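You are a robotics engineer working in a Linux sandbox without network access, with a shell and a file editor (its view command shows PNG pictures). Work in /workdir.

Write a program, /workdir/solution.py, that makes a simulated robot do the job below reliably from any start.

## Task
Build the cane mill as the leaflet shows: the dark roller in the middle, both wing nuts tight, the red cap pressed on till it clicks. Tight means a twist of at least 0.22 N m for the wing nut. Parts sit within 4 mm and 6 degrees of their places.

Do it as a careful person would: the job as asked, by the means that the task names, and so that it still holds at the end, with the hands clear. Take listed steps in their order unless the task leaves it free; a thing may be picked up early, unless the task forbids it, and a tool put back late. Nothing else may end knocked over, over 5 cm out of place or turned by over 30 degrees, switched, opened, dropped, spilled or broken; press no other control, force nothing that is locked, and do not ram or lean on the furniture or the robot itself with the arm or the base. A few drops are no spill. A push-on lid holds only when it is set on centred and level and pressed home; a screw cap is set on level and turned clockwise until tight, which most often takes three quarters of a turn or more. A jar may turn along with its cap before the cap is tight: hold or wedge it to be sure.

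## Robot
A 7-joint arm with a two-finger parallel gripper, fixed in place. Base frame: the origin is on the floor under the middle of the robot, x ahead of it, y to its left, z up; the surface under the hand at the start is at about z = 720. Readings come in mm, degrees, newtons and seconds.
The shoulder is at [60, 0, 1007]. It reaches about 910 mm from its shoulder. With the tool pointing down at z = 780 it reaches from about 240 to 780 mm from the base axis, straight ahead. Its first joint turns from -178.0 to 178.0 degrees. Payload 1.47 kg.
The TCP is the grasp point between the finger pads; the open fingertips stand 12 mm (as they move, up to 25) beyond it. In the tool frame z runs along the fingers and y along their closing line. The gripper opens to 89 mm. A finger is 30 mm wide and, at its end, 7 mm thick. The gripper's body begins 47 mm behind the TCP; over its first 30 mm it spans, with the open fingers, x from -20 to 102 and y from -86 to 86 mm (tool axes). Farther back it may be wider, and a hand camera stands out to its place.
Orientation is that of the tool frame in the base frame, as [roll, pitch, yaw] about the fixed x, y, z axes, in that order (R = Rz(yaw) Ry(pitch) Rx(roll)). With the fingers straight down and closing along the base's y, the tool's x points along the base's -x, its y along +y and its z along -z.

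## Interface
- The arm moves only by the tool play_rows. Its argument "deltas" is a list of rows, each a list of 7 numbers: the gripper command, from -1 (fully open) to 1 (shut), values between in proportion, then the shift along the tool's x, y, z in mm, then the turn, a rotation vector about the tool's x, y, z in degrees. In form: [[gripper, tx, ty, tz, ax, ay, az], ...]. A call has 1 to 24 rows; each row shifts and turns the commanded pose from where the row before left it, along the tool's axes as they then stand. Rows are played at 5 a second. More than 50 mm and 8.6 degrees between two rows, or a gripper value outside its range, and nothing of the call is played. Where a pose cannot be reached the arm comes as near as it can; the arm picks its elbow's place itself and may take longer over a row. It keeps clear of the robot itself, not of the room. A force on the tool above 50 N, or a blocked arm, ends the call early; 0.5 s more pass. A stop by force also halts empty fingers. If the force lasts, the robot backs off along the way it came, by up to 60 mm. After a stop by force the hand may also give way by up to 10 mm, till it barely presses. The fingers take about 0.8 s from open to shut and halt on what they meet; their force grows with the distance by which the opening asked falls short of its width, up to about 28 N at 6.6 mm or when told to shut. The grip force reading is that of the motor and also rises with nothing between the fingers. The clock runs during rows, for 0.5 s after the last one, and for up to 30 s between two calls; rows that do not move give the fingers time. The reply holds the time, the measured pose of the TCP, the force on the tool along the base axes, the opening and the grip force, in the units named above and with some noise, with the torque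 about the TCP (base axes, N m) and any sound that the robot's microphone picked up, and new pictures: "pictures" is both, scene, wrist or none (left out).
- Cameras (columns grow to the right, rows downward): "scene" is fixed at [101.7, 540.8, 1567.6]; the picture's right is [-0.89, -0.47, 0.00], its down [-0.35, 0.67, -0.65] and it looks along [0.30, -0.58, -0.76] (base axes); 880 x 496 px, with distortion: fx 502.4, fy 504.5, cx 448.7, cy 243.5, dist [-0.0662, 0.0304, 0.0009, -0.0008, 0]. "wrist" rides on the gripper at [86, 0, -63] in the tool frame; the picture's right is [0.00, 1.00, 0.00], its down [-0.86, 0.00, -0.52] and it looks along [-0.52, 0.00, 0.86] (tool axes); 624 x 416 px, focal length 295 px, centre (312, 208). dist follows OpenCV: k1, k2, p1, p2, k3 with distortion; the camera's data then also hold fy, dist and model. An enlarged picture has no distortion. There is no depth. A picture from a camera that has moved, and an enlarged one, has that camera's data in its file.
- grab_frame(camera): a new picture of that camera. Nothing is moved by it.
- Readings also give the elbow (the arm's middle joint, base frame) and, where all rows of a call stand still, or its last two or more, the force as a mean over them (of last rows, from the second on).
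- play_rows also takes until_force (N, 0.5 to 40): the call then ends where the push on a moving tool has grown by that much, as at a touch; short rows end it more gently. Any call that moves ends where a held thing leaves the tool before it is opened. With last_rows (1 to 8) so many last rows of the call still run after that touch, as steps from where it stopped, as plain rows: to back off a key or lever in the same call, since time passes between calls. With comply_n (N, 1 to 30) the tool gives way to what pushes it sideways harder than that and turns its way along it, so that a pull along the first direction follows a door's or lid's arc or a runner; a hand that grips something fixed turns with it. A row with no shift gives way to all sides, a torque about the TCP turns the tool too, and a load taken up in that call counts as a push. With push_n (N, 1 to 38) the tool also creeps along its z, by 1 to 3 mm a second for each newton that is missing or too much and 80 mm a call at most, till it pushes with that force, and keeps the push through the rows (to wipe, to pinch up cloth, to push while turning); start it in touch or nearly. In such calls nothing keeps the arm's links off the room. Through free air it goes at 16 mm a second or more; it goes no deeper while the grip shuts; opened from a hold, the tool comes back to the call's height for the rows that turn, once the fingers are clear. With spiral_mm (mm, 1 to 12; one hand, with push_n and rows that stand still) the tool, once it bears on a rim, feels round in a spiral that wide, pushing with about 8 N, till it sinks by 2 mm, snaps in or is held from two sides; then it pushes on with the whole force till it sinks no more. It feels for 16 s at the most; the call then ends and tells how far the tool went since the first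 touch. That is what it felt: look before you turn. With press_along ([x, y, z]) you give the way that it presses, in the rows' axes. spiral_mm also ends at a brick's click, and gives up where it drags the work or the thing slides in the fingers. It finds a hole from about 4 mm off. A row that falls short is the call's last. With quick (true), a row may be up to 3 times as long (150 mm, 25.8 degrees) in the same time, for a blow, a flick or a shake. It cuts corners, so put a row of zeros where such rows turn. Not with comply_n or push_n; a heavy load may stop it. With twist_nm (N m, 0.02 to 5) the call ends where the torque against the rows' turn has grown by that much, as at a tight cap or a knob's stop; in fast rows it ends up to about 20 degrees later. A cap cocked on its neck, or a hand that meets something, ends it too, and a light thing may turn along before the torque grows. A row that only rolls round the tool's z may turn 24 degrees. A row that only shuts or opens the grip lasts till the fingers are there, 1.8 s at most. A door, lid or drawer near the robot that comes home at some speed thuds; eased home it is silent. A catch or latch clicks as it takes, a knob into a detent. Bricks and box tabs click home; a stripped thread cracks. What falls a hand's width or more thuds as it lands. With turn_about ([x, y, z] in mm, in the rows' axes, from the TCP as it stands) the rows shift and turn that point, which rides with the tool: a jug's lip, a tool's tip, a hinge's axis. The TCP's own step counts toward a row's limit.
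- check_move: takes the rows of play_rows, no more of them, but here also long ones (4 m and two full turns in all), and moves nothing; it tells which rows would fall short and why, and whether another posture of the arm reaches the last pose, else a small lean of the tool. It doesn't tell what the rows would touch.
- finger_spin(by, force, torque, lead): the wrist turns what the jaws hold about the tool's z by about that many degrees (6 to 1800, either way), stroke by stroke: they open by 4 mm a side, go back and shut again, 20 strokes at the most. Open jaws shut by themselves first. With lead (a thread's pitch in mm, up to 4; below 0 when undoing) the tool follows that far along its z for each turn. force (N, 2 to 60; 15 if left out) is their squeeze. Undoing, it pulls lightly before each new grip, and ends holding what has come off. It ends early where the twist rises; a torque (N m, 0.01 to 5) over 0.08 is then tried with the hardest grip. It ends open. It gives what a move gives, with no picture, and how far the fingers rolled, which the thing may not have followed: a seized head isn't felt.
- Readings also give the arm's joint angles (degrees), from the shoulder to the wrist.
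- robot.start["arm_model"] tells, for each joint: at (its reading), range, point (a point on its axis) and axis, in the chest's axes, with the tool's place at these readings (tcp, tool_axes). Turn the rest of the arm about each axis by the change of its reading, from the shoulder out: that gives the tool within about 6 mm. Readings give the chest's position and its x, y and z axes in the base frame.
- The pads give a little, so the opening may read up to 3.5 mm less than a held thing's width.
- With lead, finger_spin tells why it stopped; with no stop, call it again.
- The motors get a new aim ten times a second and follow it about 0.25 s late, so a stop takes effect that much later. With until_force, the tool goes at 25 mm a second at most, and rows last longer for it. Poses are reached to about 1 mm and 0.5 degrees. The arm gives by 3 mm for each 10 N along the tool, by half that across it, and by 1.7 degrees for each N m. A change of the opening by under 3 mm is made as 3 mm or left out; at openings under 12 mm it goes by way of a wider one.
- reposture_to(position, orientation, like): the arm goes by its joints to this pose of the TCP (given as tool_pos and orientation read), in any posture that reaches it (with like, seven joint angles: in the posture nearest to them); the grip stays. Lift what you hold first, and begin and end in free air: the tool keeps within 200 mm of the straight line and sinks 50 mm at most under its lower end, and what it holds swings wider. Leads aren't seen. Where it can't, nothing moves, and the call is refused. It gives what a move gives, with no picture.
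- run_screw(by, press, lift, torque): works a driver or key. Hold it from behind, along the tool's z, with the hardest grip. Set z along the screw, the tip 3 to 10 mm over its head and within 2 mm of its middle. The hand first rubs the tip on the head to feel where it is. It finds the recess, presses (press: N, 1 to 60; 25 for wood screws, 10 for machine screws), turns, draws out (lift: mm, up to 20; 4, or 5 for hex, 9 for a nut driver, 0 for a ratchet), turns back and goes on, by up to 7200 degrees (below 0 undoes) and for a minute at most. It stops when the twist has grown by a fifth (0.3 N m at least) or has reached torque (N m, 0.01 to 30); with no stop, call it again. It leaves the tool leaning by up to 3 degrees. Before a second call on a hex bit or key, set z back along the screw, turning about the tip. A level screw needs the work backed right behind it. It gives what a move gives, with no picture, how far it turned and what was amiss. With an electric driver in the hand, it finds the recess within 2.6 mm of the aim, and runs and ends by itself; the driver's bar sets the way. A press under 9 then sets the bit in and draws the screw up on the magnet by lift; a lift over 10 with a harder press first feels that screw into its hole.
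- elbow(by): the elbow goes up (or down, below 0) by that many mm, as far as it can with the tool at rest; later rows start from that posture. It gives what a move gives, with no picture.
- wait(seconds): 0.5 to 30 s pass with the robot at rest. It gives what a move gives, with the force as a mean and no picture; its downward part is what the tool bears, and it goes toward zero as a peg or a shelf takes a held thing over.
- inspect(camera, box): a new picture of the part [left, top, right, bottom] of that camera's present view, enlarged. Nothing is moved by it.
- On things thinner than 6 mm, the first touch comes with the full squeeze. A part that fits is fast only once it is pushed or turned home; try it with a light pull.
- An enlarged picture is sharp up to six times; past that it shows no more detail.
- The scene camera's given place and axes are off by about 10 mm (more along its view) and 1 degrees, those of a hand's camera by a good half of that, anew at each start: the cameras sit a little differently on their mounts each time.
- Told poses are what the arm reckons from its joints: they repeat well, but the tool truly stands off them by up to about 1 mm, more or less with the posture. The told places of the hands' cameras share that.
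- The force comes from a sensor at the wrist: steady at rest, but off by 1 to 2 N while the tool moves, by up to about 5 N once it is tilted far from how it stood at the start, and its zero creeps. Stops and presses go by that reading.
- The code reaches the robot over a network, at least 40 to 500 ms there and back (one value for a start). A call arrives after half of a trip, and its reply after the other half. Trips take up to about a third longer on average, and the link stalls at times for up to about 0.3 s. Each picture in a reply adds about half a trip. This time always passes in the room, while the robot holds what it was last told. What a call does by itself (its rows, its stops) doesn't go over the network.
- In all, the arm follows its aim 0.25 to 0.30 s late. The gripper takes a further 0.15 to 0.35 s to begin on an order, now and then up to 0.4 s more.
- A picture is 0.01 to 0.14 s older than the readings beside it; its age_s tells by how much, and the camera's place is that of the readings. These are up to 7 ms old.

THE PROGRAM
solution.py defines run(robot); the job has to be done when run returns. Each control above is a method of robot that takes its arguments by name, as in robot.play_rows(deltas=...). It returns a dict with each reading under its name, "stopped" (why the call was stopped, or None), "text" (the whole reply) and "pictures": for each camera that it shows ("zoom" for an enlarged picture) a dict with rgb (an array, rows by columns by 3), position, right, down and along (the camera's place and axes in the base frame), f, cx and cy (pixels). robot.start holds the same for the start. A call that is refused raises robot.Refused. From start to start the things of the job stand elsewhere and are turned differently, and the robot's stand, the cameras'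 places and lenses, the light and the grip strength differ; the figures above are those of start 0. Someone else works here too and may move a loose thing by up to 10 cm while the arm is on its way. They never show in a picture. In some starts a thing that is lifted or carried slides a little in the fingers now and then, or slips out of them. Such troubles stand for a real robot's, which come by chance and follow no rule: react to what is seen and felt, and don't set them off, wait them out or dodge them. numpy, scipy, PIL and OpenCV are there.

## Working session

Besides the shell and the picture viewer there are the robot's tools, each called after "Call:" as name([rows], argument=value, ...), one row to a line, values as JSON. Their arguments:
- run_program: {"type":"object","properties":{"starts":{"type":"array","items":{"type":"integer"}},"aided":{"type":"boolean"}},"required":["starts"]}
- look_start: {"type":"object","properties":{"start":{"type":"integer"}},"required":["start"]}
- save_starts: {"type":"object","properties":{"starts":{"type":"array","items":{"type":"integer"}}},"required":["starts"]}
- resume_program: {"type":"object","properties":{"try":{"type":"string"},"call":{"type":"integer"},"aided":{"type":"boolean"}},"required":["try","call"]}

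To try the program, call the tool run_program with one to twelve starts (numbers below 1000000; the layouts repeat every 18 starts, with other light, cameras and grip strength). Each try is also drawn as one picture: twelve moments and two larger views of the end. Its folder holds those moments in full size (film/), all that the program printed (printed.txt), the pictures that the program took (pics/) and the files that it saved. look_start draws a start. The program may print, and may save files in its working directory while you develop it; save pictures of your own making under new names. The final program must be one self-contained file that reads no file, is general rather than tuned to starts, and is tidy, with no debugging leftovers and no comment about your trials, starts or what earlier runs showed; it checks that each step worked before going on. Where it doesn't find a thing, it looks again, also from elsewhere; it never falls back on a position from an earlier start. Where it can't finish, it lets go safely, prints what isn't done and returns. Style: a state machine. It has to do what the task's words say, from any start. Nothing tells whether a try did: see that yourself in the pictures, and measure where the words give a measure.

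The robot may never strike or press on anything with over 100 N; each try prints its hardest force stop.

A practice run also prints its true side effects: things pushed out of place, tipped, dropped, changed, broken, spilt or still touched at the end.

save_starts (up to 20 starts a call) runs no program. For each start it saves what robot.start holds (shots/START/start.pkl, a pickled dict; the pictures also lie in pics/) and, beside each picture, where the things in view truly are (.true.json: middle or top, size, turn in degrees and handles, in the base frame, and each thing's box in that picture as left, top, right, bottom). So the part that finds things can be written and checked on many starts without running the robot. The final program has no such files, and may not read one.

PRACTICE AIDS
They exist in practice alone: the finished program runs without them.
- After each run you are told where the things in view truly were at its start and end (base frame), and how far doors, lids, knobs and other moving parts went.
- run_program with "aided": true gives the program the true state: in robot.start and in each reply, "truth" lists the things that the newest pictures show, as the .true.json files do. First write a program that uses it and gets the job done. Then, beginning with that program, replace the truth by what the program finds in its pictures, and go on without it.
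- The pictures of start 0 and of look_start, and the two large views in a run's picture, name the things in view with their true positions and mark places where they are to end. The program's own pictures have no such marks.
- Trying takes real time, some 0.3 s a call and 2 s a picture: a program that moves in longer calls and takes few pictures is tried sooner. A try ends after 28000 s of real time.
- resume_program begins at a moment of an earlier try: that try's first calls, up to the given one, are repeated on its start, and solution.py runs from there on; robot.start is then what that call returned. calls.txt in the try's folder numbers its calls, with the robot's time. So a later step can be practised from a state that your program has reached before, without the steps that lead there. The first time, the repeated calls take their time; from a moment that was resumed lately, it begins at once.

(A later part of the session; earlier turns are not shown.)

```bash
cd /workdir/dev; cat src/50_job.py | head -520
```

```text
# --------------------------------------------------------------------------------------
# The job
# --------------------------------------------------------------------------------------

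NUT_TORQUE = 0.30       # N m; well over the 0.22 that counts as tight
THREAD_PITCH = 1.25
GIVE = 0.6              # mm by which the arm yields to a newton along the tool
PATIENCE = 16           # new attempts at one step before the job is given up
TILES = ((0, 0, 324, 216), (300, 0, 624, 216), (0, 150, 324, 366), (300, 150, 624, 366))
NEAR_TILES = ((0, 50, 324, 266), (300, 50, 624, 266))


class State(enum.Enum):
    SURVEY = enum.auto()        # look over the whole table
    SEARCH = enum.auto()        # look closely round a place where a missing thing may be
    CHOOSE = enum.auto()        # plan the next move of a part
    LOCATE = enum.auto()        # look at it again from over it
    PICK = enum.auto()
    GRAB = enum.auto()          # anyhow, out of a place where no proper hold fits
    SLIDE = enum.auto()         # along the table, out of a tight place
    SET_DOWN = enum.auto()      # on the table, to be taken again in a better way
    SEAT = enum.auto()          # in the mill
    THREAD = enum.auto()        # start a nut on its stud
    TIGHTEN = enum.auto()
    TWIST = enum.auto()         # ease a bush that binds into its seat
    PRESS = enum.auto()
    CHECK = enum.auto()
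    RECOVER = enum.auto()
    LAY_DOWN = enum.auto()      # get rid of a part that is badly held
    DONE = enum.auto()


class Job:
    """Builds the mill. Each state is a method that returns the next state or raises Trouble."""

    def __init__(self, robot):
        self.arm = Arm(robot)
        self.world = World(self.arm.kinematics)
        self.steps, self.built = leaflet_steps(), []
        self.hue = self.mill = None
        self.plan, self.building = None, False
        self.goal = None        # where the plan's part is to end
        self.grasp = None       # the held part's pose in the tool's frame
        self.grip_opening = 0.0
        self.leads, self.searched, self.surveyed, self.sweeps = [], [], False, 0
        self.mistaken = []      # finds that a closer look did not bear out
        self.troubles, self.attempts = [], 0    # in the present step: the states that failed, the plans made
        self.twists = 0

    def run(self, state=State.SURVEY):
        while state is not State.DONE:
            try:
                state = getattr(self, state.name.lower())()
            except (Trouble, ValueError, self.arm.robot.Refused) as trouble:
                print(f"{self.step.name}: {trouble}")
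                self.troubles.append(state)
                state = State.RECOVER if len(self.troubles) < PATIENCE + 4 else State.DONE
        left = [step.name for step in self.steps[len(self.built):]]
        print("Not done: " + ", ".join(left) if left else "The mill is built.")

    @property
    def step(self):
        return self.steps[len(self.built)]

    @property
    def part(self):
        return self.plan and self.plan.thing

    @property
    def held(self):
        """The held part's pose."""
        return self.arm.tool @ self.grasp

    @property
    def holding(self):
        return self.grasp is not None and abs(self.arm.opening - self.grip_opening) < 2.2

    @property
    def overlap(self):
        """How far the held part could slide down before it leaves the fingers."""
        tips = heights((finger_shape(self.plan.hold.grip.width), self.arm.tool))[0]
        return float(np.clip(heights((self.part.kind.shape, self.held))[1] - tips, 13, 32))

    def bodies(self, *left_out):
        return [t.body for t in self.world.without(*left_out)]

    # ---- moving about

    def go(self, goal, **options):
        stopped = self.arm.move(goal, **options)
        if stopped or self.arm.miss(goal)[0] > 6:
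            raise Trouble(f"a move did not arrive ({stopped})")

    def go_high(self, goal, joints=None):
        stopped = self.arm.reposture(goal, joints)
        if stopped:
            raise Trouble(f"a move over the table was stopped ({stopped})")

    def way_up(self, tool, rise, near=None):
        thing = self.part if self.grasp is not None else None
        load = thing and (thing.kind.shape, self.grasp)
        for margin in (1.0, 0.0):
            way = self.world.way_up(tool, rise, self.world.without(thing), load, near, margin)
            if way:
                return way
        raise Trouble("there is no free way for the arm")

    def rise(self, by):
        """Straight up by so much at least, gently at first, and on to a pose over everything."""
        aim = self.arm.aim
        way, clear = self.way_up(aim, by, self.arm.joints), shifted(aim, UP * min(by, 30))
        stopped = self.arm.follow(between(aim, clear, 10) + between(clear, way.corner)
                                  + between(way.corner, way.top))
        if stopped:
            raise Trouble(f"the way up was stopped ({stopped})")

    def get_clear(self):
        """Up over everything, from wherever the tool is. Returns whether it got there."""
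        arm, level = self.arm, self.world.ceiling() + 20
        try:
            self.rise(HOVER * (arm.aim[2, 3] < level))
            return True
        except Trouble:
            return not arm.move(shifted(arm.aim, UP * max(0, level - arm.aim[2, 3])), step=10, until_force=10)

    def come_over(self, tool, height, rise):
        """From over everything to some height over a pose."""
        way, goal = self.way_up(tool, rise), shifted(tool, UP * height)
        self.go_high(way.top, way.joints)
        stopped = self.arm.follow(between(way.top, way.corner) + between(way.corner, goal), rest=2)
        if stopped or self.arm.miss(goal)[0] > 6:
            raise Trouble(f"the way down did not arrive ({stopped})")

    def carry_over(self, height, rise):
        """Take the held part to some height over its goal; low, so that it cannot fall far."""
        arm, end = self.arm, shifted(self.plan.drop, UP * height)
        load = self.part.kind.shape, self.grasp
        path = self.world.low_way(arm.aim, end, self.world.without(self.part), load, self.overlap)
        stopped = path and arm.follow(path, rest=2)
        if stopped and stopped != OUT_OF_REACH:
            raise Trouble(f"the {self.part.kind.name} did not arrive ({stopped})")
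        if stopped or not path:
            self.rise(0 if path else HOVER)
            self.come_over(self.plan.drop, height, rise)

    # ---- looking

    def sweep(self):
        """Views of the whole table, from other places each time."""
        views, aside = [], wrap(9 * self.sweeps, 28)
        stations = [((azimuth + aside, 500, 1150, 33), (None, *TILES)) for azimuth in (-56, -28, 0, 28, 56)]
        stations += [((azimuth + aside, 380, 1100, 8), NEAR_TILES) for azimuth in (48, 16, -16, -48)]
        self.sweeps += 1
        self.arm.set_jaws(FULL_OPENING)
        for station, windows in stations:
            self.go_high(polar_pose(*station, 0, 0))
            views += [self.arm.look(window) for window in windows]
        return views

    def find_mill(self, views):
        """Find the base, and from close views of it, how the camera sits on the hand."""
        arm, self.hue = self.arm, table_hue(views)
        finder = Finder(views, self.hue)
        found = finder.find(MILL, 1, MILL.rests)
        if not found:
            raise Trouble("the mill's base was not found")
        mill = found[0]
        close = best_views(views, BASE, mill.pose, most=3)
        azimuth, radius = polar_of(mill.pose)[:2]
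        for z, *attitude in ((260, 0, 0, -125), (200, 0, 0, -40), (260, 15, 12, 40), (200, 0, 0, 110)):
            self.go_high(polar_pose(azimuth, radius - 20, TABLE + 260, *attitude))
            self.go(shifted(arm.aim, UP * (z - 260)), rest=1)
            close += [arm.look_at(apply(mill.pose, BASE.corners)),
                      arm.look_at(apply(mill.pose, [(SLOT_X, 0, 40), (0, 70, 44), (0, -70, 44)]))]
        self.go(shifted(arm.aim, UP * 60))
        hand_eye, mill.pose, support = calibrate(close, mill.pose)
        if support < 0.55:
            raise Trouble("the mill's base was not seen clearly")
        for view in views:
            view.hand_eye = arm.hand_eye = hand_eye
        self.mill, self.world.table = mill, finder.table
        self.world.things = [mill, find_leaflet([v for v in views if v.f < 1.2 * views[0].f], mill)]

    def forget(self, *things):
        """These things are no longer known; the search for them begins where they were."""
        self.world.things = self.world.without(*things)
        self.leads += [thing.middle for thing in things]

    def moved(self, views, near=None):
        """The loose things (round a point) that the views should show and do not; nudged ones are followed."""
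        gone = []
        for thing in self.world.movable():
            if near is None or np.linalg.norm((thing.middle - near)[:2]) < 190:
                others = self.bodies(thing)
                showing = best_views(views, *thing.body, others, most=2, least=0.7)
                if showing:
                    T, support = fit_pose(showing, *thing.body, (2, 2, 0, 0, 0, 2), others, reach=3)
                    if support < 0.4:
                        gone.append(thing)
                    elif support > 0.7 and np.linalg.norm((T - thing.pose)[:3, 3]) > 2.5 and thing is not self.part:
                        thing.pose = T
        return gone

    def take_stock(self, views, near=None):
        """Find what is missing in new views, and say where to go on."""
        world = self.world
        self.forget(*self.moved(views, near))
        finder = Finder(views, self.hue, world.things, world.table, self.mistaken)
        world.things = finder.known
        for kind in world.missing():
            as_laid_out = near is None and not self.built and kind not in (KINGS, PALES)
            seats = [self.goal] if self.building and kind is self.step.kind else []
            finder.find(kind, kind.count - len(world.all(kind)), kind.rests[:1] if as_laid_out else kind.rests,
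                        near, seats, least=0.66 if near is None else 0.58)
        self.leads += [thing.middle for thing in finder.doubtful if not finder.clashes(thing)][:4]
        self.leads += [point for kind in world.missing() for point in finder.blobs(kind, finder.on_table, 2)]
        self.leads = [p for p in self.leads if all(np.linalg.norm((p - q)[:2]) > 45 for q in self.searched)]
        if world.missing() and self.leads and len(self.searched) < (7 if self.surveyed else 3):
            return State.SEARCH
        if world.missing() and not self.surveyed:
            return State.SURVEY
        self.leads, self.searched, self.surveyed = [], [], False
        return State.CHOOSE

    def refit(self, thing, views):
        """Correct a loose thing's pose from close views, the last of which has to show it."""
        shape, others = thing.kind.shape, self.bodies(thing)
        turns = np.arange(-5, 6) * 110 / shape.radius if thing.kind.period or thing.tilt % 175 > 5 else (0,)
        T = search_pose(views[-1:], shape, thing.settled(), 6, 1.0, turns, others)
        fits = [fit_pose(views, shape, T, (2, 2, 0.2, 0.2, 0.2, 4), others)]
        for lift in (0, 6, 12) if fits[0][1] < 0.8 else ():     # it may be perched on something
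            start = shifted(T, unit(views[-1].camera[:3, 3] - thing.middle) * lift)
            perched, support = fit_pose(views, shape, start, (3, 3, 3, 4, 4, 4), others, reach=3)
            fits.append((perched, support - 0.05))
        T = max(fits, key=lambda fit: fit[1])[0]
        if shape in SHAFTS:
            T = search_pose(views, SHAFTS[shape], T, 1, 0.5, range(-45, 45, 3), others, axis=T[:3, 2])
        if shape is STRAINER and (self.troubles or thing.tilt > 20):
            T = Thing(STRAINERS, by_slits(views, T, others)).settled()
        T, support = fit_pose(views[-1:], shape, T, (0.5, 0.5, 0, 0, 0, 0.3), others)
        if support < 0.45:
            self.mistaken.append(thing)
            raise Trouble(f"the {thing.kind.name} is not where it was")
        change, thing.pose = T @ inverse(thing.pose), T
        return change

    def refit_grasp(self):
        """Look how the part lies between the fingers, where it may have slid or swung."""
        shape, grip, others = self.part.kind.shape, self.plan.hold.grip, self.bodies(self.part)
        views = [self.arm.look_at(apply(self.held, shape.corners), 12)]
        tool = views[0].tool
        T, across = tool @ self.grasp, tool[:3, 1]
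        aside, at = unit(np.cross(across, -UP)), apply(T, grip.at)
        down, swings = np.cross(aside, across), np.arange(-4, 5) * min(5, 120 / shape.radius)
        if shape is STRAINER:       # seen edge on or face on, it tells little of a swing
            swings = (0,)
        slips = np.array(list(itertools.product(np.arange(-1, self.overlap), swings)))
        poses = [shifted(turned(T, across * angle, at), down * d) for d, angle in slips]
        T = best_of(views, shape, T, poses, 1.0, others, np.sqrt(np.abs(slips)) @ (0.02, 0.03))[1]
        T, support = fit_pose(views, shape, T, (0.3, 1, 0.3, 0.3, 0.5, 3 if grip.round else 0.5), others,
                              axes=np.c_[aside, across, down], about=at)
        if support < 0.4:
            raise Trouble(f"the {self.part.kind.name} was not seen in the hand")
        if grip is STRAINER_EDGES:
            T = fit_pose(views, GRILLE, T, (1.5, 1, 1.5, 0.3, 4, 0.5), others, 0.8, np.c_[aside, across, down], at)[0]
        self.grasp = inverse(tool) @ T
        self.grasp[1, 3] -= apply(self.grasp, grip.at)[1]       # the pads centre it
        self.part.pose = self.held

    def on_shaft(self):
        """Look at the roller under the held part. Returns the part's place on the roller as that stands."""
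        goal = self.goal
        roller = min((t for t in self.built if t.kind in (KINGS, PALES)),
                     key=lambda t: np.linalg.norm(t.pose[:2, 3] - goal[:2, 3]))
        shape, upright = roller.kind.shape, pose((*goal[:2, 3], roller.pose[2, 3]), goal[:3, :3])
        top, others = SHAFTS[shape], self.bodies(roller)
        views = [self.arm.look_at(apply(upright, shape.solids[3].corners), 12)]
        T = search_pose(views, top, upright, 3.5, 0.5, np.arange(-45, 45, 3), others)
        T, support = fit_pose(views, top, T, (1.5, 1.5, 0.3, 0, 0, 5), others, reach=0.7)
        if support < 0.3:
            raise Trouble(f"the {roller.kind.name}'s shaft was not seen")
        spin = wrap(heading(T[:3, 0]) - heading(goal[:3, 0]), 90) * bool(self.part.kind.period)
        return pose((*T[:2, 3], goal[2, 3]), turn(UP * spin) @ goal[:3, :3])

    # ---- handling the held part

    def height(self):
        """How far the held part is over its goal."""
        return self.held[2, 3] - self.goal[2, 3]

    def carry_to(self, T, height, **options):
        self.go(shifted(T, UP * height) @ inverse(self.grasp), **options)

    def lower(self, place, entries, force, down_to=0.0):
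        """Move the held part down over a place, slowly where it may meet something, till it is resisted."""
        levels, end = [self.height()], down_to or -GIVE * force - 1
        while levels[-1] > end:
            near = levels[-1] < 6 or any(-2.5 < levels[-1] - entry < 6 for entry in entries)
            levels.append(max(levels[-1] - (np.clip(force / 3, 1, 2) if near else 5), end))
        path = [shifted(place, UP * z) @ inverse(self.grasp) for z in levels[1:]]
        self.arm.follow(path, rest=2, until_force=force)
        if not self.holding:
            raise Trouble(f"the {self.part.kind.name} left the hand")

    def insert(self, place, entries, down_to, enough):
        """Bring the held part down to some height over a place, feeling for the way where it catches."""
        arm = self.arm
        for attempt in range(len(entries) + 3):
            self.lower(place, entries, 6, down_to)
            stuck = self.height()
            if stuck > max(enough, down_to + 2.5):
                self.lower(place, entries, 9, down_to)
            if self.height() < enough or attempt and self.height() < min(entries[-1] - 6, 12):
                return      # past all rims, it is more likely to have slid in the fingers than to be caught
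            down = (arm.aim[:3, :3].T @ -UP).tolist()
            if self.height() > stuck - 2.5 and self.part.kind in (GEARS, CRANKS) and attempt:
                arm.follow([turned(arm.aim, UP * a, place[:3, 3]) for a in (2, 4, 6, 4, 2, 0, -2, -4, -6, -4, -2, 0)],
                           push_n=6, press_along=down)
            if self.height() > stuck - 2.5:
                arm.follow([], rest=5, push_n=9, spiral_mm=2.5, press_along=down)
                aside = (self.held[:3, 3] - place[:3, 3]) * (1, 1, 0)
                if np.linalg.norm(aside) > 5:
                    break
                if self.height() < stuck - 2:
                    place = shifted(place, aside)
        if self.height() > enough:
            raise Trouble(f"the {self.part.kind.name} did not go in")

    def tap_in(self):
        """Tap across the slot till the held part enters it, and return that place; dragged, it would swing."""
        entry = self.step.entries[0]
        for across, along in sorted(itertools.product(range(-4, 5), (0, 1, -1)),
                                    key=lambda tap: abs(tap[0]) + 3.5 * abs(tap[1])):
            place = self.goal @ pose((along, across, 0))
            self.carry_to(place, entry + 2.5, step=4, rest=1)
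            self.lower(place, (entry,), 3, entry - 7)
            if self.height() < entry - 5:
                return place
        raise Trouble(f"the {self.part.kind.name} did not find its slot")

    def let_go(self):
        self.part.pose, self.grasp = self.held, None
        self.arm.set_jaws(max(self.plan.hold.grip.width, self.arm.opening) + 7)

    def screw(self, degrees, lead=THREAD_PITCH, pace=12.0, **options):
        """Turn the tool clockwise about the stud, sinking by lead for each full turn."""
        angles = np.linspace(0, degrees, int(np.ceil(abs(degrees) / pace)) + 1)[1:]
        return self.arm.follow([shifted(turned(self.arm.aim, -UP * a, self.goal[:3, 3]), -UP * lead * a / 360)
                                for a in angles], **options)

    # ---- states

    def survey(self):
        views = self.sweep()
        if self.mill is None:
            self.find_mill(views)
        self.leads, self.surveyed = [], True
        return self.take_stock(views)

    def search(self):
        point = np.r_[self.leads.pop(0)[:2], TABLE + 20]
        self.searched.append(point)
        ring, views = point + np.c_[circle(SEARCH_RADIUS, sides=8), np.zeros(8)], []
        self.arm.set_jaws(FULL_OPENING)
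        for out, left in ((10, -26), (-22, 0), (10, 26)):
            self.go_high(self.world.vantage(point, out + 8 * (len(self.troubles) % 3 - 1), left))
            views += [self.arm.look(), self.arm.look_at(ring, 0)]
        return self.take_stock(views, point)

    def choose(self):
        if len(self.built) == len(self.steps) or self.attempts > PATIENCE:
            return State.DONE
        self.plan, self.attempts, self.twists = None, self.attempts + 1, 0
        if not self.world.loose(self.step.kind):
            raise Trouble(f"no {self.step.kind.name} was found")
        self.plan, self.building = self.world.plan_for(self.step, self.mill.pose @ self.step.place)
        self.goal = shifted(self.plan.drop @ inverse(self.plan.hold.tool), -UP * self.step.release * self.building)
        return State.LOCATE

    def locate(self):
        arm, world, plan, part = self.arm, self.world, self.plan, self.part
        corners, middle = apply(part.pose, part.kind.shape.corners), part.middle
        if arm.jaws < FULL_OPENING:
            arm.set_jaws(FULL_OPENING)
        self.go_high(world.vantage(middle, -12, 14 * (-1) ** self.attempts))
        views = [arm.look(), arm.look_at(corners, 20)]
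        self.forget(*self.moved(views, middle))
        if self.leads:
            return State.SEARCH
        self.come_over(plan.pick, HOVER, HOVER)
        change = self.refit(part, [views[1], arm.look_at(corners)])
        plan.pick = change @ plan.pick
        swing = np.linalg.norm(turn_of(change[:3, :3]))
        if np.linalg.norm(part.middle - middle) + swing / 2 > 3:
            source = plan.pick @ inverse(plan.hold.tool)
            pick = world.best_pose(part.kind, plan.hold, source[None], world.without(part), (8, 4), HOVER)
            if not pick or swing > 90 or plan.hold.rough or not plan.hold.grip.lifts:
                self.rise(0)
                return State.CHOOSE
            plan.opening = pick[2]
        return State.GRAB if plan.hold.rough else State.PICK

    def pick(self):
        arm, plan, grip = self.arm, self.plan, self.plan.hold.grip
        self.world.failed_holds.append(plan.hold)
        arm.set_jaws(plan.opening)
        self.go(shifted(plan.pick, UP * HOVER))
        if arm.move(plan.pick, step=8, rest=1, until_force=8) and arm.miss(plan.pick)[0] > 2.5:
            raise Trouble(f"the fingers met something on their way to the {self.part.kind.name}")
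        if heights(self.part.body)[1] < TABLE + 6:      # so flat that the fingertips have to brush the table
            arm.move(shifted(plan.pick, -UP * 4), step=2)
        arm.set_jaws(0)
        at = apply(inverse(arm.tool) @ plan.pick @ inverse(plan.hold.tool), grip.at) * (1, 0, 1)
        if not -min(5, grip.width / 2) < arm.opening - grip.width < 2:
            arm.set_jaws(plan.opening)
            raise Trouble(f"the {self.part.kind.name} is not between the fingers")
        R = plan.hold.tool[:3, :3].T
        self.grasp, self.grip_opening = pose(at - R @ grip.at, R), arm.opening
        self.world.failed_holds.pop()
        if self.building and self.part.kind is NUTS and np.linalg.norm((self.held - self.goal)[:2, 3]) < 4:
            return State.TIGHTEN        # it is on its stud already
        return State.SEAT if self.building else State.SET_DOWN if grip.lifts else State.SLIDE

    def grab(self):
        arm, plan = self.arm, self.plan
        self.world.failed_holds.append(plan.hold)
        arm.set_jaws(plan.opening)
        self.go(shifted(plan.pick, UP * HOVER))
        arm.move(plan.pick, step=5, rest=1, until_force=6)
        arm.set_jaws(0)
        self.grasp, self.grip_opening = inverse(arm.tool) @ self.part.pose, arm.opening
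        if arm.opening < 2 or arm.move(shifted(arm.aim, UP * 24), step=4, until_force=10):
            self.let_go()
            raise Trouble(f"the {self.part.kind.name} did not come out")
        self.rise(HOVER)
        return State.LAY_DOWN

    def slide(self):
        self.go(shifted(self.arm.aim, (self.plan.drop - self.arm.aim)[:3, 3] * (1, 1, 0)), step=5, until_force=10)
        self.let_go()
        self.rise(HOVER)
        return State.CHOOSE

    def set_down(self):
        self.carry_over(self.overlap + 7, HOVER)
        self.refit_grasp()
        self.carry_to(self.goal, 8)
        self.lower(self.goal, (), 3)
        self.let_go()
        if not self.get_clear():
            raise Trouble("the way up was stopped")
        if self.part.kind is STRAINERS:
            self.part.pose = pose((*self.part.pose[:2, 3], self.goal[2, 3]), self.goal[:3, :3])
            return State.CHOOSE
        if self.part.tilt < 5:
            self.part.pose = resting(self.part.kind.shape, self.goal[:3, :3], *self.part.middle[:2])
            return State.CHOOSE
        self.forget(self.part)          # it may have rolled or tipped
        return State.SEARCH

    def seat(self):
        step = self.step
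        hover = step.entries[0] - step.release + self.overlap + 7
        self.carry_over(hover, hover)
        self.refit_grasp()
        if step.kind is NUTS:
            return State.THREAD
        first = self.on_shaft() if step.caught else self.goal
        self.carry_to(first, step.entries[0] + 7)
        if step.caught:
            self.insert(first, step.entries, step.caught, step.caught + 3)
            self.carry_to(self.goal, step.caught, step=1, rest=1)
        place = self.tap_in() if self.plan.hold.grip is STRAINER_EDGES else self.goal
        self.arm.clicked = False
        self.insert(place, step.entries, step.release, step.pressed or 3)
        binds = step.kind is BUSHES and self.height() > step.release + 1
        self.let_go()
        return State.TWIST if binds else State.PRESS if step.pressed else State.CHECK

    def thread(self):
        arm, entry = self.arm, self.step.entries[0]
        self.screw(-155 - arm.joints[6], lead=0)
        self.goal = pose(self.goal[:3, 3], yaw=heading(self.held[:3, 0]))
        self.carry_to(self.goal, entry + 7)
        self.lower(self.goal, (entry - 2,), 4)
        if not entry - 6 < self.height() < entry + 1:
            raise Trouble("the wing nut did not meet its stud")
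        arm.move(shifted(arm.aim, -UP * 2), rest=2)
        if self.screw(270, pace=8, twist_nm=0.12, rest=2):
            self.screw(-155 - arm.joints[6])
            raise Trouble("the wing nut jammed on its stud")
        level = arm.tool[2, 3]
        easy = shifted(arm.aim, UP * (level - arm.aim[2, 3]))
        arm.move(shifted(easy, UP * 3.5), step=1.5, rest=3)
        if arm.tool[2, 3] > level + 1.8:
            raise Trouble("the wing nut did not take the thread")
        arm.move(easy, step=1.5)
        return State.TIGHTEN

    def tighten(self):
        """Half turns of the wrist till the nut bears, then small ones till it is tight."""
        arm, idle = self.arm, 0.0
        for _ in range(24):
            if arm.joints[6] > 25:
                arm.set_jaws(54)
                self.screw(-180, lead=0, rest=2)
                idle = arm.twist
                arm.set_jaws(0)
            if not self.holding:
                raise Trouble("the wings are not between the fingers")
            bears = self.screw(115 - arm.joints[6], twist_nm=0.1, rest=2)
            for _ in range(14 if bears else 0):
                self.screw(1.5, rest=3)
                if arm.twist - idle > NUT_TORQUE:
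                    if self.height() > 5.5:
                        raise Trouble("the wing nut jammed on its stud")
                    self.goal = pose(self.goal[:3, 3], yaw=heading(self.held[:3, 0]))
                    self.let_go()
                    return State.CHECK
        raise Trouble("the wing nut does not get tight")
```

```bash
cd /workdir/dev; sed -n 520,642p src/50_job.py; cat exp/harness.py; cat build.py
```

```text
        raise Trouble("the wing nut does not get tight")

    def twist(self):
        """Take the bush by the top of its flange, and turn it under a light push till it slips home."""
        arm, bush, axis = self.arm, self.part, self.goal[:3, 3]
        width, others = BUSHES.grips[0].width, self.world.without(bush)
        self.twists += 1

        def over(place, angle=0.0):
            return pose((*axis[:2], place[2, 3] + 16 + fingertip(width)), turn(UP * angle) @ self.plan.drop[:3, :3])

        def has_room(angle):
            tool = over(self.goal, angle)
            return self.world.crowding(tool, (width, width + 7), (BUSH, self.goal), others) is not None

        self.go(shifted(over(bush.pose), UP * 11), step=15)
        arm.set_jaws(width + 7)
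        arm.move(over(bush.pose), step=3, rest=1, until_force=4)
        arm.set_jaws(0)
        self.grasp, self.grip_opening = inverse(arm.tool) @ bush.pose, arm.opening
        sides = [itertools.takewhile(has_room, angles) for angles in (range(-3, -40, -3), range(6, 40, 3))]
        home = min(2.5, self.height() - 1)
        for last, angle in itertools.pairwise(itertools.chain((0, 0, 3), *sides)):
            level, turning = self.height(), turned(arm.aim, UP * (angle - last), arm.aim[:3, 3])
            if (level < home or arm.opening < width - 5
                    or arm.follow(between(arm.aim, turning, turn_step=3), rest=2, push_n=5)):
                break
            if self.height() < level - 1:
                arm.follow([], rest=6, push_n=5)
        self.let_go()
        return State.PRESS

    def press(self):
        """Press the part home with the fingertips, which also tells how deep it sits."""
        arm, kind = self.arm, self.part.kind
        opening = 0.0 if kind in (STRAINERS, KINGS, PALES, CAPS) else 18.0      # astride a shaft or a stud
        top = kind.shape.corners[np.hypot(*kind.shape.corners[:, :2].T) < 25, 2].max()
        home = pose(self.goal[:3, 3] + UP * (top + fingertip(opening)), arm.aim[:3, :3])
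        self.go(shifted(home, UP * (max(self.part.pose[2, 3] - self.goal[2, 3], 0) + 6)), step=15)
        arm.set_jaws(opening)
        arm.move(shifted(home, -UP * 3), step=2, rest=2, until_force=3)

        def is_home():
            return arm.clicked if kind is CAPS else arm.tool[2, 3] - home[2, 3] < 1.2

        if kind is BUSHES and not is_home() and self.twists < 3:
            self.part.pose = shifted(self.goal, UP * (arm.tool[2, 3] - home[2, 3]))
            return State.TWIST
        for force in (12, 19, 25, 31, 35, 38, 38) if self.step.pressed else (15,):
            if not is_home():
                arm.follow([], rest=10, push_n=force, comply_n=2)
        for _ in range(5 if self.step.pressed else 0):      # on up to the arm's own limit
            if is_home() or arm.move(shifted(arm.aim, -UP * 2), step=1, rest=5):
                break
        pressed = arm.clicked if kind is CAPS else arm.tool[2, 3] - home[2, 3] < 2.8
        arm.move(shifted(arm.aim, UP * (25 + GIVE * abs(arm.force[2]))), step=5, rest=2)
        if not pressed:
            raise Trouble(f"the {kind.name} could not be pressed home")
        return State.CHECK

    def check(self):
        """See that the part has stayed in its place."""
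        arm, part, place = self.arm, self.part, self.goal
        shape, others, part.pose = part.kind.shape, self.bodies(part), place
        self.rise(self.step.entries[0] + 15)
        if angle_between(arm.aim[:3, 2], -UP) > 25:     # the camera would look past the part
            self.go_high(self.world.vantage(part.middle, -12, 14))
        corners, levels = apply(place, shape.corners), np.arange(-12, 25)
        views = [arm.look_at(corners, 20)]
        arm.move(arm.aim @ pose(Y * np.copysign(60, (SHOULDER - arm.aim[:3, 3]) @ arm.aim[:3, 1])), rest=2)
        views.append(arm.look_at(corners, 20))
        T = best_of(views, shape, place, [shifted(place, UP * z) for z in levels], 1.5, others,
                    0.02 * np.sqrt(np.abs(levels)))[1]
        T, support = fit_pose(views, shape, T, (1, 1, 1, 1.5, 1.5, 3), others, reach=3, about=T[:3, 3])
        off = T[:3, 3] - place[:3, 3]
        if support < 0.45 or np.hypot(*off[:2]) > 4 or not -7 < off[2] < 4:
            raise Trouble(f"the {part.kind.name} is not in its place")
        part.built_in = True
        self.built.append(part)
        self.plan, self.building, self.troubles, self.attempts = None, False, [], 0
        self.world.failed_holds, self.mistaken = [], []
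        return State.CHOOSE

    def recover(self):
        """Go on with a part that is still well held, or else free the hand and look for the part."""
        arm, failed, patient = self.arm, self.troubles[-1], len(self.troubles) < PATIENCE
        if self.grasp is not None:
            arm.follow([], rest=4)      # fingers that have lost their part take a moment to shut
            if self.holding and failed in (State.SEAT, State.THREAD) and self.troubles.count(failed) % 3 and patient:
                return State.SEAT
            guided = (self.building and np.linalg.norm((self.held - self.goal)[:2, 3]) < 4
                      and self.height() < self.step.entries[0] - 1)
            borne = failed in (State.TIGHTEN, State.TWIST) or not self.holding and (
                guided or heights((self.part.kind.shape, self.held))[0] < TABLE + 12)
            if arm.opening > 2 and not borne and failed is not State.LAY_DOWN:
                return State.LAY_DOWN
            self.let_go()
            if guided and failed is State.SEAT and patient:
                return State.PRESS
        if failed is State.CHOOSE:
            self.forget(*self.world.loose(self.step.kind))
        elif self.plan and self.part in self.world.things:
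            self.forget(self.part)
        self.plan = None
        self.get_clear()
        if not patient or self.troubles.count(State.CHOOSE) > 3:
            return State.DONE
        return State.SEARCH if self.leads else State.SURVEY

    def lay_down(self):
        arm, spots = self.arm, self.world.free_spots(self.part)
        if spots and self.get_clear():
            arm.reposture(polar_pose(*polar_of(pose(spots[0]))[:2], *polar_of(arm.aim)[2:]))
        arm.move(shifted(arm.aim, UP * (TABLE - arm.aim[2, 3])), step=5, until_force=4)
        self.let_go()
        self.forget(self.part)
        self.plan = None
        self.get_clear()
        return State.SEARCH if len(self.troubles) < PATIENCE else State.DONE


def run(robot):
    Job(robot).run()
# ---- dev harness
MAX_TROUBLE=8
import re,pickle,time,base64,traceback
np.set_printoptions(precision=1,suppress=True,linewidth=200)
KINDS={k.name:k for k in (MILL,SHEET,*LOOSE_KINDS)}
class H: n=0; job=None; f=None; t0=0; quiet=0; before=None; sups=None
def log(*a):
    H.f.write(re.sub(r'(?<=[^ ]) +',' ',' '.join(f'{x:.2f}' if isinstance(x,float) else str(x) for x in a)).replace('[ ','[').replace(' ]',']').replace("'",'').replace('until_force','uf')+'\n'); H.f.flush()
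class Spy:
    def __init__(s,r): s._r=r; s.start=r.start; s.Refused=r.Refused
    def __getattr__(s,name):
        f=getattr(s._r,name)
        def g(**k):
            H.n+=1
            try: r=f(**k)
            except s.Refused as e: log(H.n,name,'REFUSED',e); raise
            if name in('inspect','grab_frame'): return r
            if name=='check_move': return r
            if r['stopped']: H.stops.write(f'{H.n} {r["stopped"]}\n'); H.stops.flush()
            o={a:b for a,b in k.items() if a not in('deltas','position','orientation','like')}
            extra=''
            if 'deltas' in k:
                d=np.array(k['deltas']); extra=f'{len(d)}r z{d[:,3].sum():.0f}'
            j=H.job; rel=''
            if j is not None and j.mill is not None and j.grasp is not None:
                R=Rotation.from_euler("xyz", r["orientation"], degrees=True).as_matrix()
                P=inverse(j.mill.pose)@pose(r['tool_pos'],R)@j.grasp; rel=f'part {P[:3,3]} yaw {heading(P[:3,0]):.1f} tilt {angle_between(P[:3,2],UP):.1f}'
            else: rel=f"at {np.array(r['tool_pos'])}"
            if j is not None and 'deltas' in k and not r['stopped'] and 'push_n' not in k:
                A=j.arm.aim
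                for x in k['deltas']: A=A@pose(x[1:4],turn(x[4:]))
                rel+=f" e{np.array(r['tool_pos'])-A[:3,3]}"
            T=[l for l in r['text'].split('\n') if l and not any(l.startswith(x) for x in('clock','tool_pos','orientation','contact_force','wrist_torque','width','grip_force','joint angles','elbow','chest','truth','joints allow','mean force'))]
            T=[re.sub(r'; the commanded pose.*','',l).replace('the force on the tool changed by as much as was asked','touch').replace('stopped in row ','@').replace('the tool went since the first touch','went') for l in T]
            log(f'  {H.n} t{r["clock"]:.0f}',name.replace('play_rows','rows'),extra,o or '','->',rel,'F',np.array(r.get('mean force',r['contact_force'])),'Mz %.2f'%r['wrist_torque'][2],'w',r['width'],' | '.join(T)[:330])
            return r
        return g
def overlay(view,items,name):
    im=view.rgb.copy()
    for sh,T,col,others in items:
        p,d=view.outline(sh,T,others,most=3000)
        for u in view.project(apply(T,p)): cv2.circle(im,(int(round(u[0]*16)),int(round(u[1]*16))),9,col,-1,cv2.LINE_AA,4)
    cv2.imwrite(f'ov_{H.n:04d}_{name}.jpg',im[...,::-1],[cv2.IMWRITE_JPEG_QUALITY,92])
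_fit=fit_pose
def fit_pose(views,shape,T,spread,others=(),*a,**k):
    P,s=_fit(views,shape,T,spread,others,*a,**k)
    name=next((k.name for k in KINDS.values() if k.shape is shape),'x').replace(' ','_')
    if H.sups is not None: H.sups.append((name,s))
    if not H.quiet:
        R=views[0].tool[:3,:3]; T=H.before if H.before is not None else T; H.before=None
        log(f'  {H.n} fit {name} s {s:.2f} d(tool) {R.T@(apply(P,shape.middle)-apply(T,shape.middle))} rot {R.T@turn_of(P[:3,:3]@T[:3,:3].T)}')
        overlay(views[-1],[(shape,P,(0,255,0),others)],name)
    return P,s
def hinted(name,f):
    m=getattr(Job,name)
    def g(s,*a,**k):
        H.before=f(s,*a)
        return m(s,*a,**k)
    setattr(Job,name,g)
hinted('refit',lambda s,t,*a:t.pose); hinted('check',lambda s:s.goal); hinted('refit_grasp',lambda s:s.held); hinted('on_shaft',lambda s:pose((*s.goal[:2,3],TABLE+32.3),s.goal[:3,:3]))
_fm=Job.moved
def moved(s,views,near=None):
    H.quiet+=1; H.sups=[]
    r=_fm(s,views,near); H.quiet-=1
    if H.sups: log(f'  {H.n} review',' '.join(f'{n[:4]}{v:.2f}' for n,v in sorted(H.sups,key=lambda x:x[1])[:3]),'moved',[(t.kind.name,t.middle) for t in r])
    H.sups=None
    return r
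Job.moved=moved
_rate=Finder.rate
def rate(s,*a,**k):
    r=_rate(s,*a,**k); H.rated+=r; return r
Finder.rate=rate; H.rated=[]
_fmi=Job.take_stock
def take_stock(s,views,near=None):
    old=list(s.world.things); H.rated=[]; r=_fmi(s,views,near); new=[t for t in s.world.things if t not in old]; sc={id(t):x for x,t in H.rated}
    log('  found',[f'{t.kind.name} {t.middle}@{t.tilt:.0f} s{sc[id(t)]:.2f}' for t in new] if len(new)<6 else f'{len(new)} min {min(sc[id(t)] for t in new):.2f}','missing',[k.name for k in s.world.missing()],'leads',[p.round() for p in s.leads])
    if len(views)<10: pickle.dump(dict(snap=snapshot(s),near=near,new=[s.world.things.index(t) for t in new],views=pack(views)),open(f'search{H.n}.pkl','wb'))
    return r
Job.take_stock=take_stock
_lw=World.low_way
def low_way(s,a,b,*r):
    p=_lw(s,a,b,*r); log('  way','HIGH' if p is None else f'low {len(p)} z',*([] if p is None else [np.array([T[2,3]-TABLE for T in p[2::max(1,len(p)//8)]]).round().astype(int)])); return p
World.low_way=low_way
def lean(T): return angle_between(T[:3,2],-UP)
def pack(v): return [dict(rgb=cv2.imencode('.png',x.rgb)[1],f=x.f,centre=x.centre,tool=x.tool,opening=x.opening) for x in v]
def quiet(f):
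    def g(*a,**k):
        H.quiet+=1
        try: return f(*a,**k)
        finally: H.quiet-=1
    return g
Finder.find=quiet(Finder.find); calibrate=quiet(calibrate); find_leaflet=quiet(find_leaflet)
_sweep=Job.sweep
def sweep(s):
    v=_sweep(s)
    pickle.dump(pack(v),open(f'sweep{s.sweeps}.pkl','wb'))
    return v
Job.sweep=sweep
def snapshot(j):
    w=j.world
    return dict(things=[(t.kind.name,t.pose,t.built_in) for t in w.things],built=[w.things.index(t) for t in j.built],table=w.table,hue=j.hue,he=j.arm.hand_eye,n=H.n,sweeps=j.sweeps,jaws=j.arm.jaws,
                start={k:(v if k!='pictures' else {'wrist':{**v['wrist'],'rgb':np.zeros((416,624,0),np.uint8)}}) for k,v in j.arm.robot.start.items() if k in('arm_model','chest position','pictures')})
def restore(j,d):
    w=j.world; w.things=[Thing(KINDS[n],T,b) for n,T,b in d['things']]; j.built=[w.things[i] for i in d['built']]
    w.table=d['table']; j.hue=d['hue']; j.arm.hand_eye=d['he']; H.n=d['n']; j.sweeps=d['sweeps']; j.mill=w.all(MILL)[0]; j.arm.jaws=d['jaws']
def traced(name):
    f=getattr(Job,name)
    def g(s):
        if name=='choose':
            pickle.dump(snapshot(s),open(f'snap_{H.n}.pkl','wb'))
            if len(s.built)>=STOP_AT: return State.DONE
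        log(f'{H.n} [{time.time()-H.t0:.0f}s] {name.upper()}',s.steps[min(len(s.built),len(s.steps)-1)].name)
        try: r=f(s)
        except Trouble as e:
            log(f'{H.n} TROUBLE in {name}:',e)
            if len(s.troubles)>=MAX_TROUBLE: raise SystemError(str(e))
            raise
        if name=='survey':
            log('  he',s.arm.hand_eye[:3,3]-NOMINAL_HAND_EYE[:3,3],'mill',s.mill.pose[:3,3],heading(s.mill.pose[:3,0]))
        if name=='choose' and r is State.LOCATE:
            p=s.plan; h=p.hold
            log(f'  plan {p.thing.kind.name} {p.thing.middle}@{p.thing.tilt:.0f} build={s.building} g{"ROUGH%.0f"%h.grip.width if h.rough else p.thing.kind.grips.index(h.grip)} hc{h.cost:.1f} c{p.cost:.1f} lean {lean(p.pick):.0f}/{lean(p.drop):.0f} spin {polar_of(p.pick)[5]:.0f}/{polar_of(p.drop)[5]:.0f} to {p.drop[:3,3]}')
        return r
    setattr(Job,name,g)
for st in State:
    if hasattr(Job,st.name.lower()): traced(st.name.lower())
_print=print
def print(*a): pass
def run(robot):
    H.f=open('log.txt','w'); H.stops=open('stops.txt','w'); H.t0=time.time(); cv2.setNumThreads(1)
    spy=Spy(robot); d=pickle.loads(base64.b64decode(RESUME)) if RESUME else None
    if d: spy.start={**robot.start,**d['start']}
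    j=H.job=Job(spy)
    if d: restore(j,d)
    try:
        if 'EXPERIMENT' in globals(): EXPERIMENT(j)
        else: j.run(State.CHOOSE if d else State.SURVEY)
    except Exception as e:
        log(traceback.format_exc() if not isinstance(e,Trouble) else ''); _print('ENDED',repr(e))
    _print(f'built {len(j.built)} calls {H.n} real {time.time()-H.t0:.0f}s cpu {time.process_time():.0f}s')
# usage: build.py [upto] [extra files...]  -> /workdir/solution.py
import sys,glob,os
here=os.path.dirname(os.path.abspath(__file__))
upto=int(sys.argv[1]) if len(sys.argv)>1 else 99
s=''.join(open(f).read() for f in sorted(glob.glob(here+'/src/*.py')) if int(os.path.basename(f)[:2])<=upto)
for f in sys.argv[2:]: s+='\n'+open(f).read()
s=s.rstrip()+'\n'
compile(s,'solution.py','exec')
open('/workdir/solution.py','w').write(s); print(len(s.splitlines()),'lines')
```

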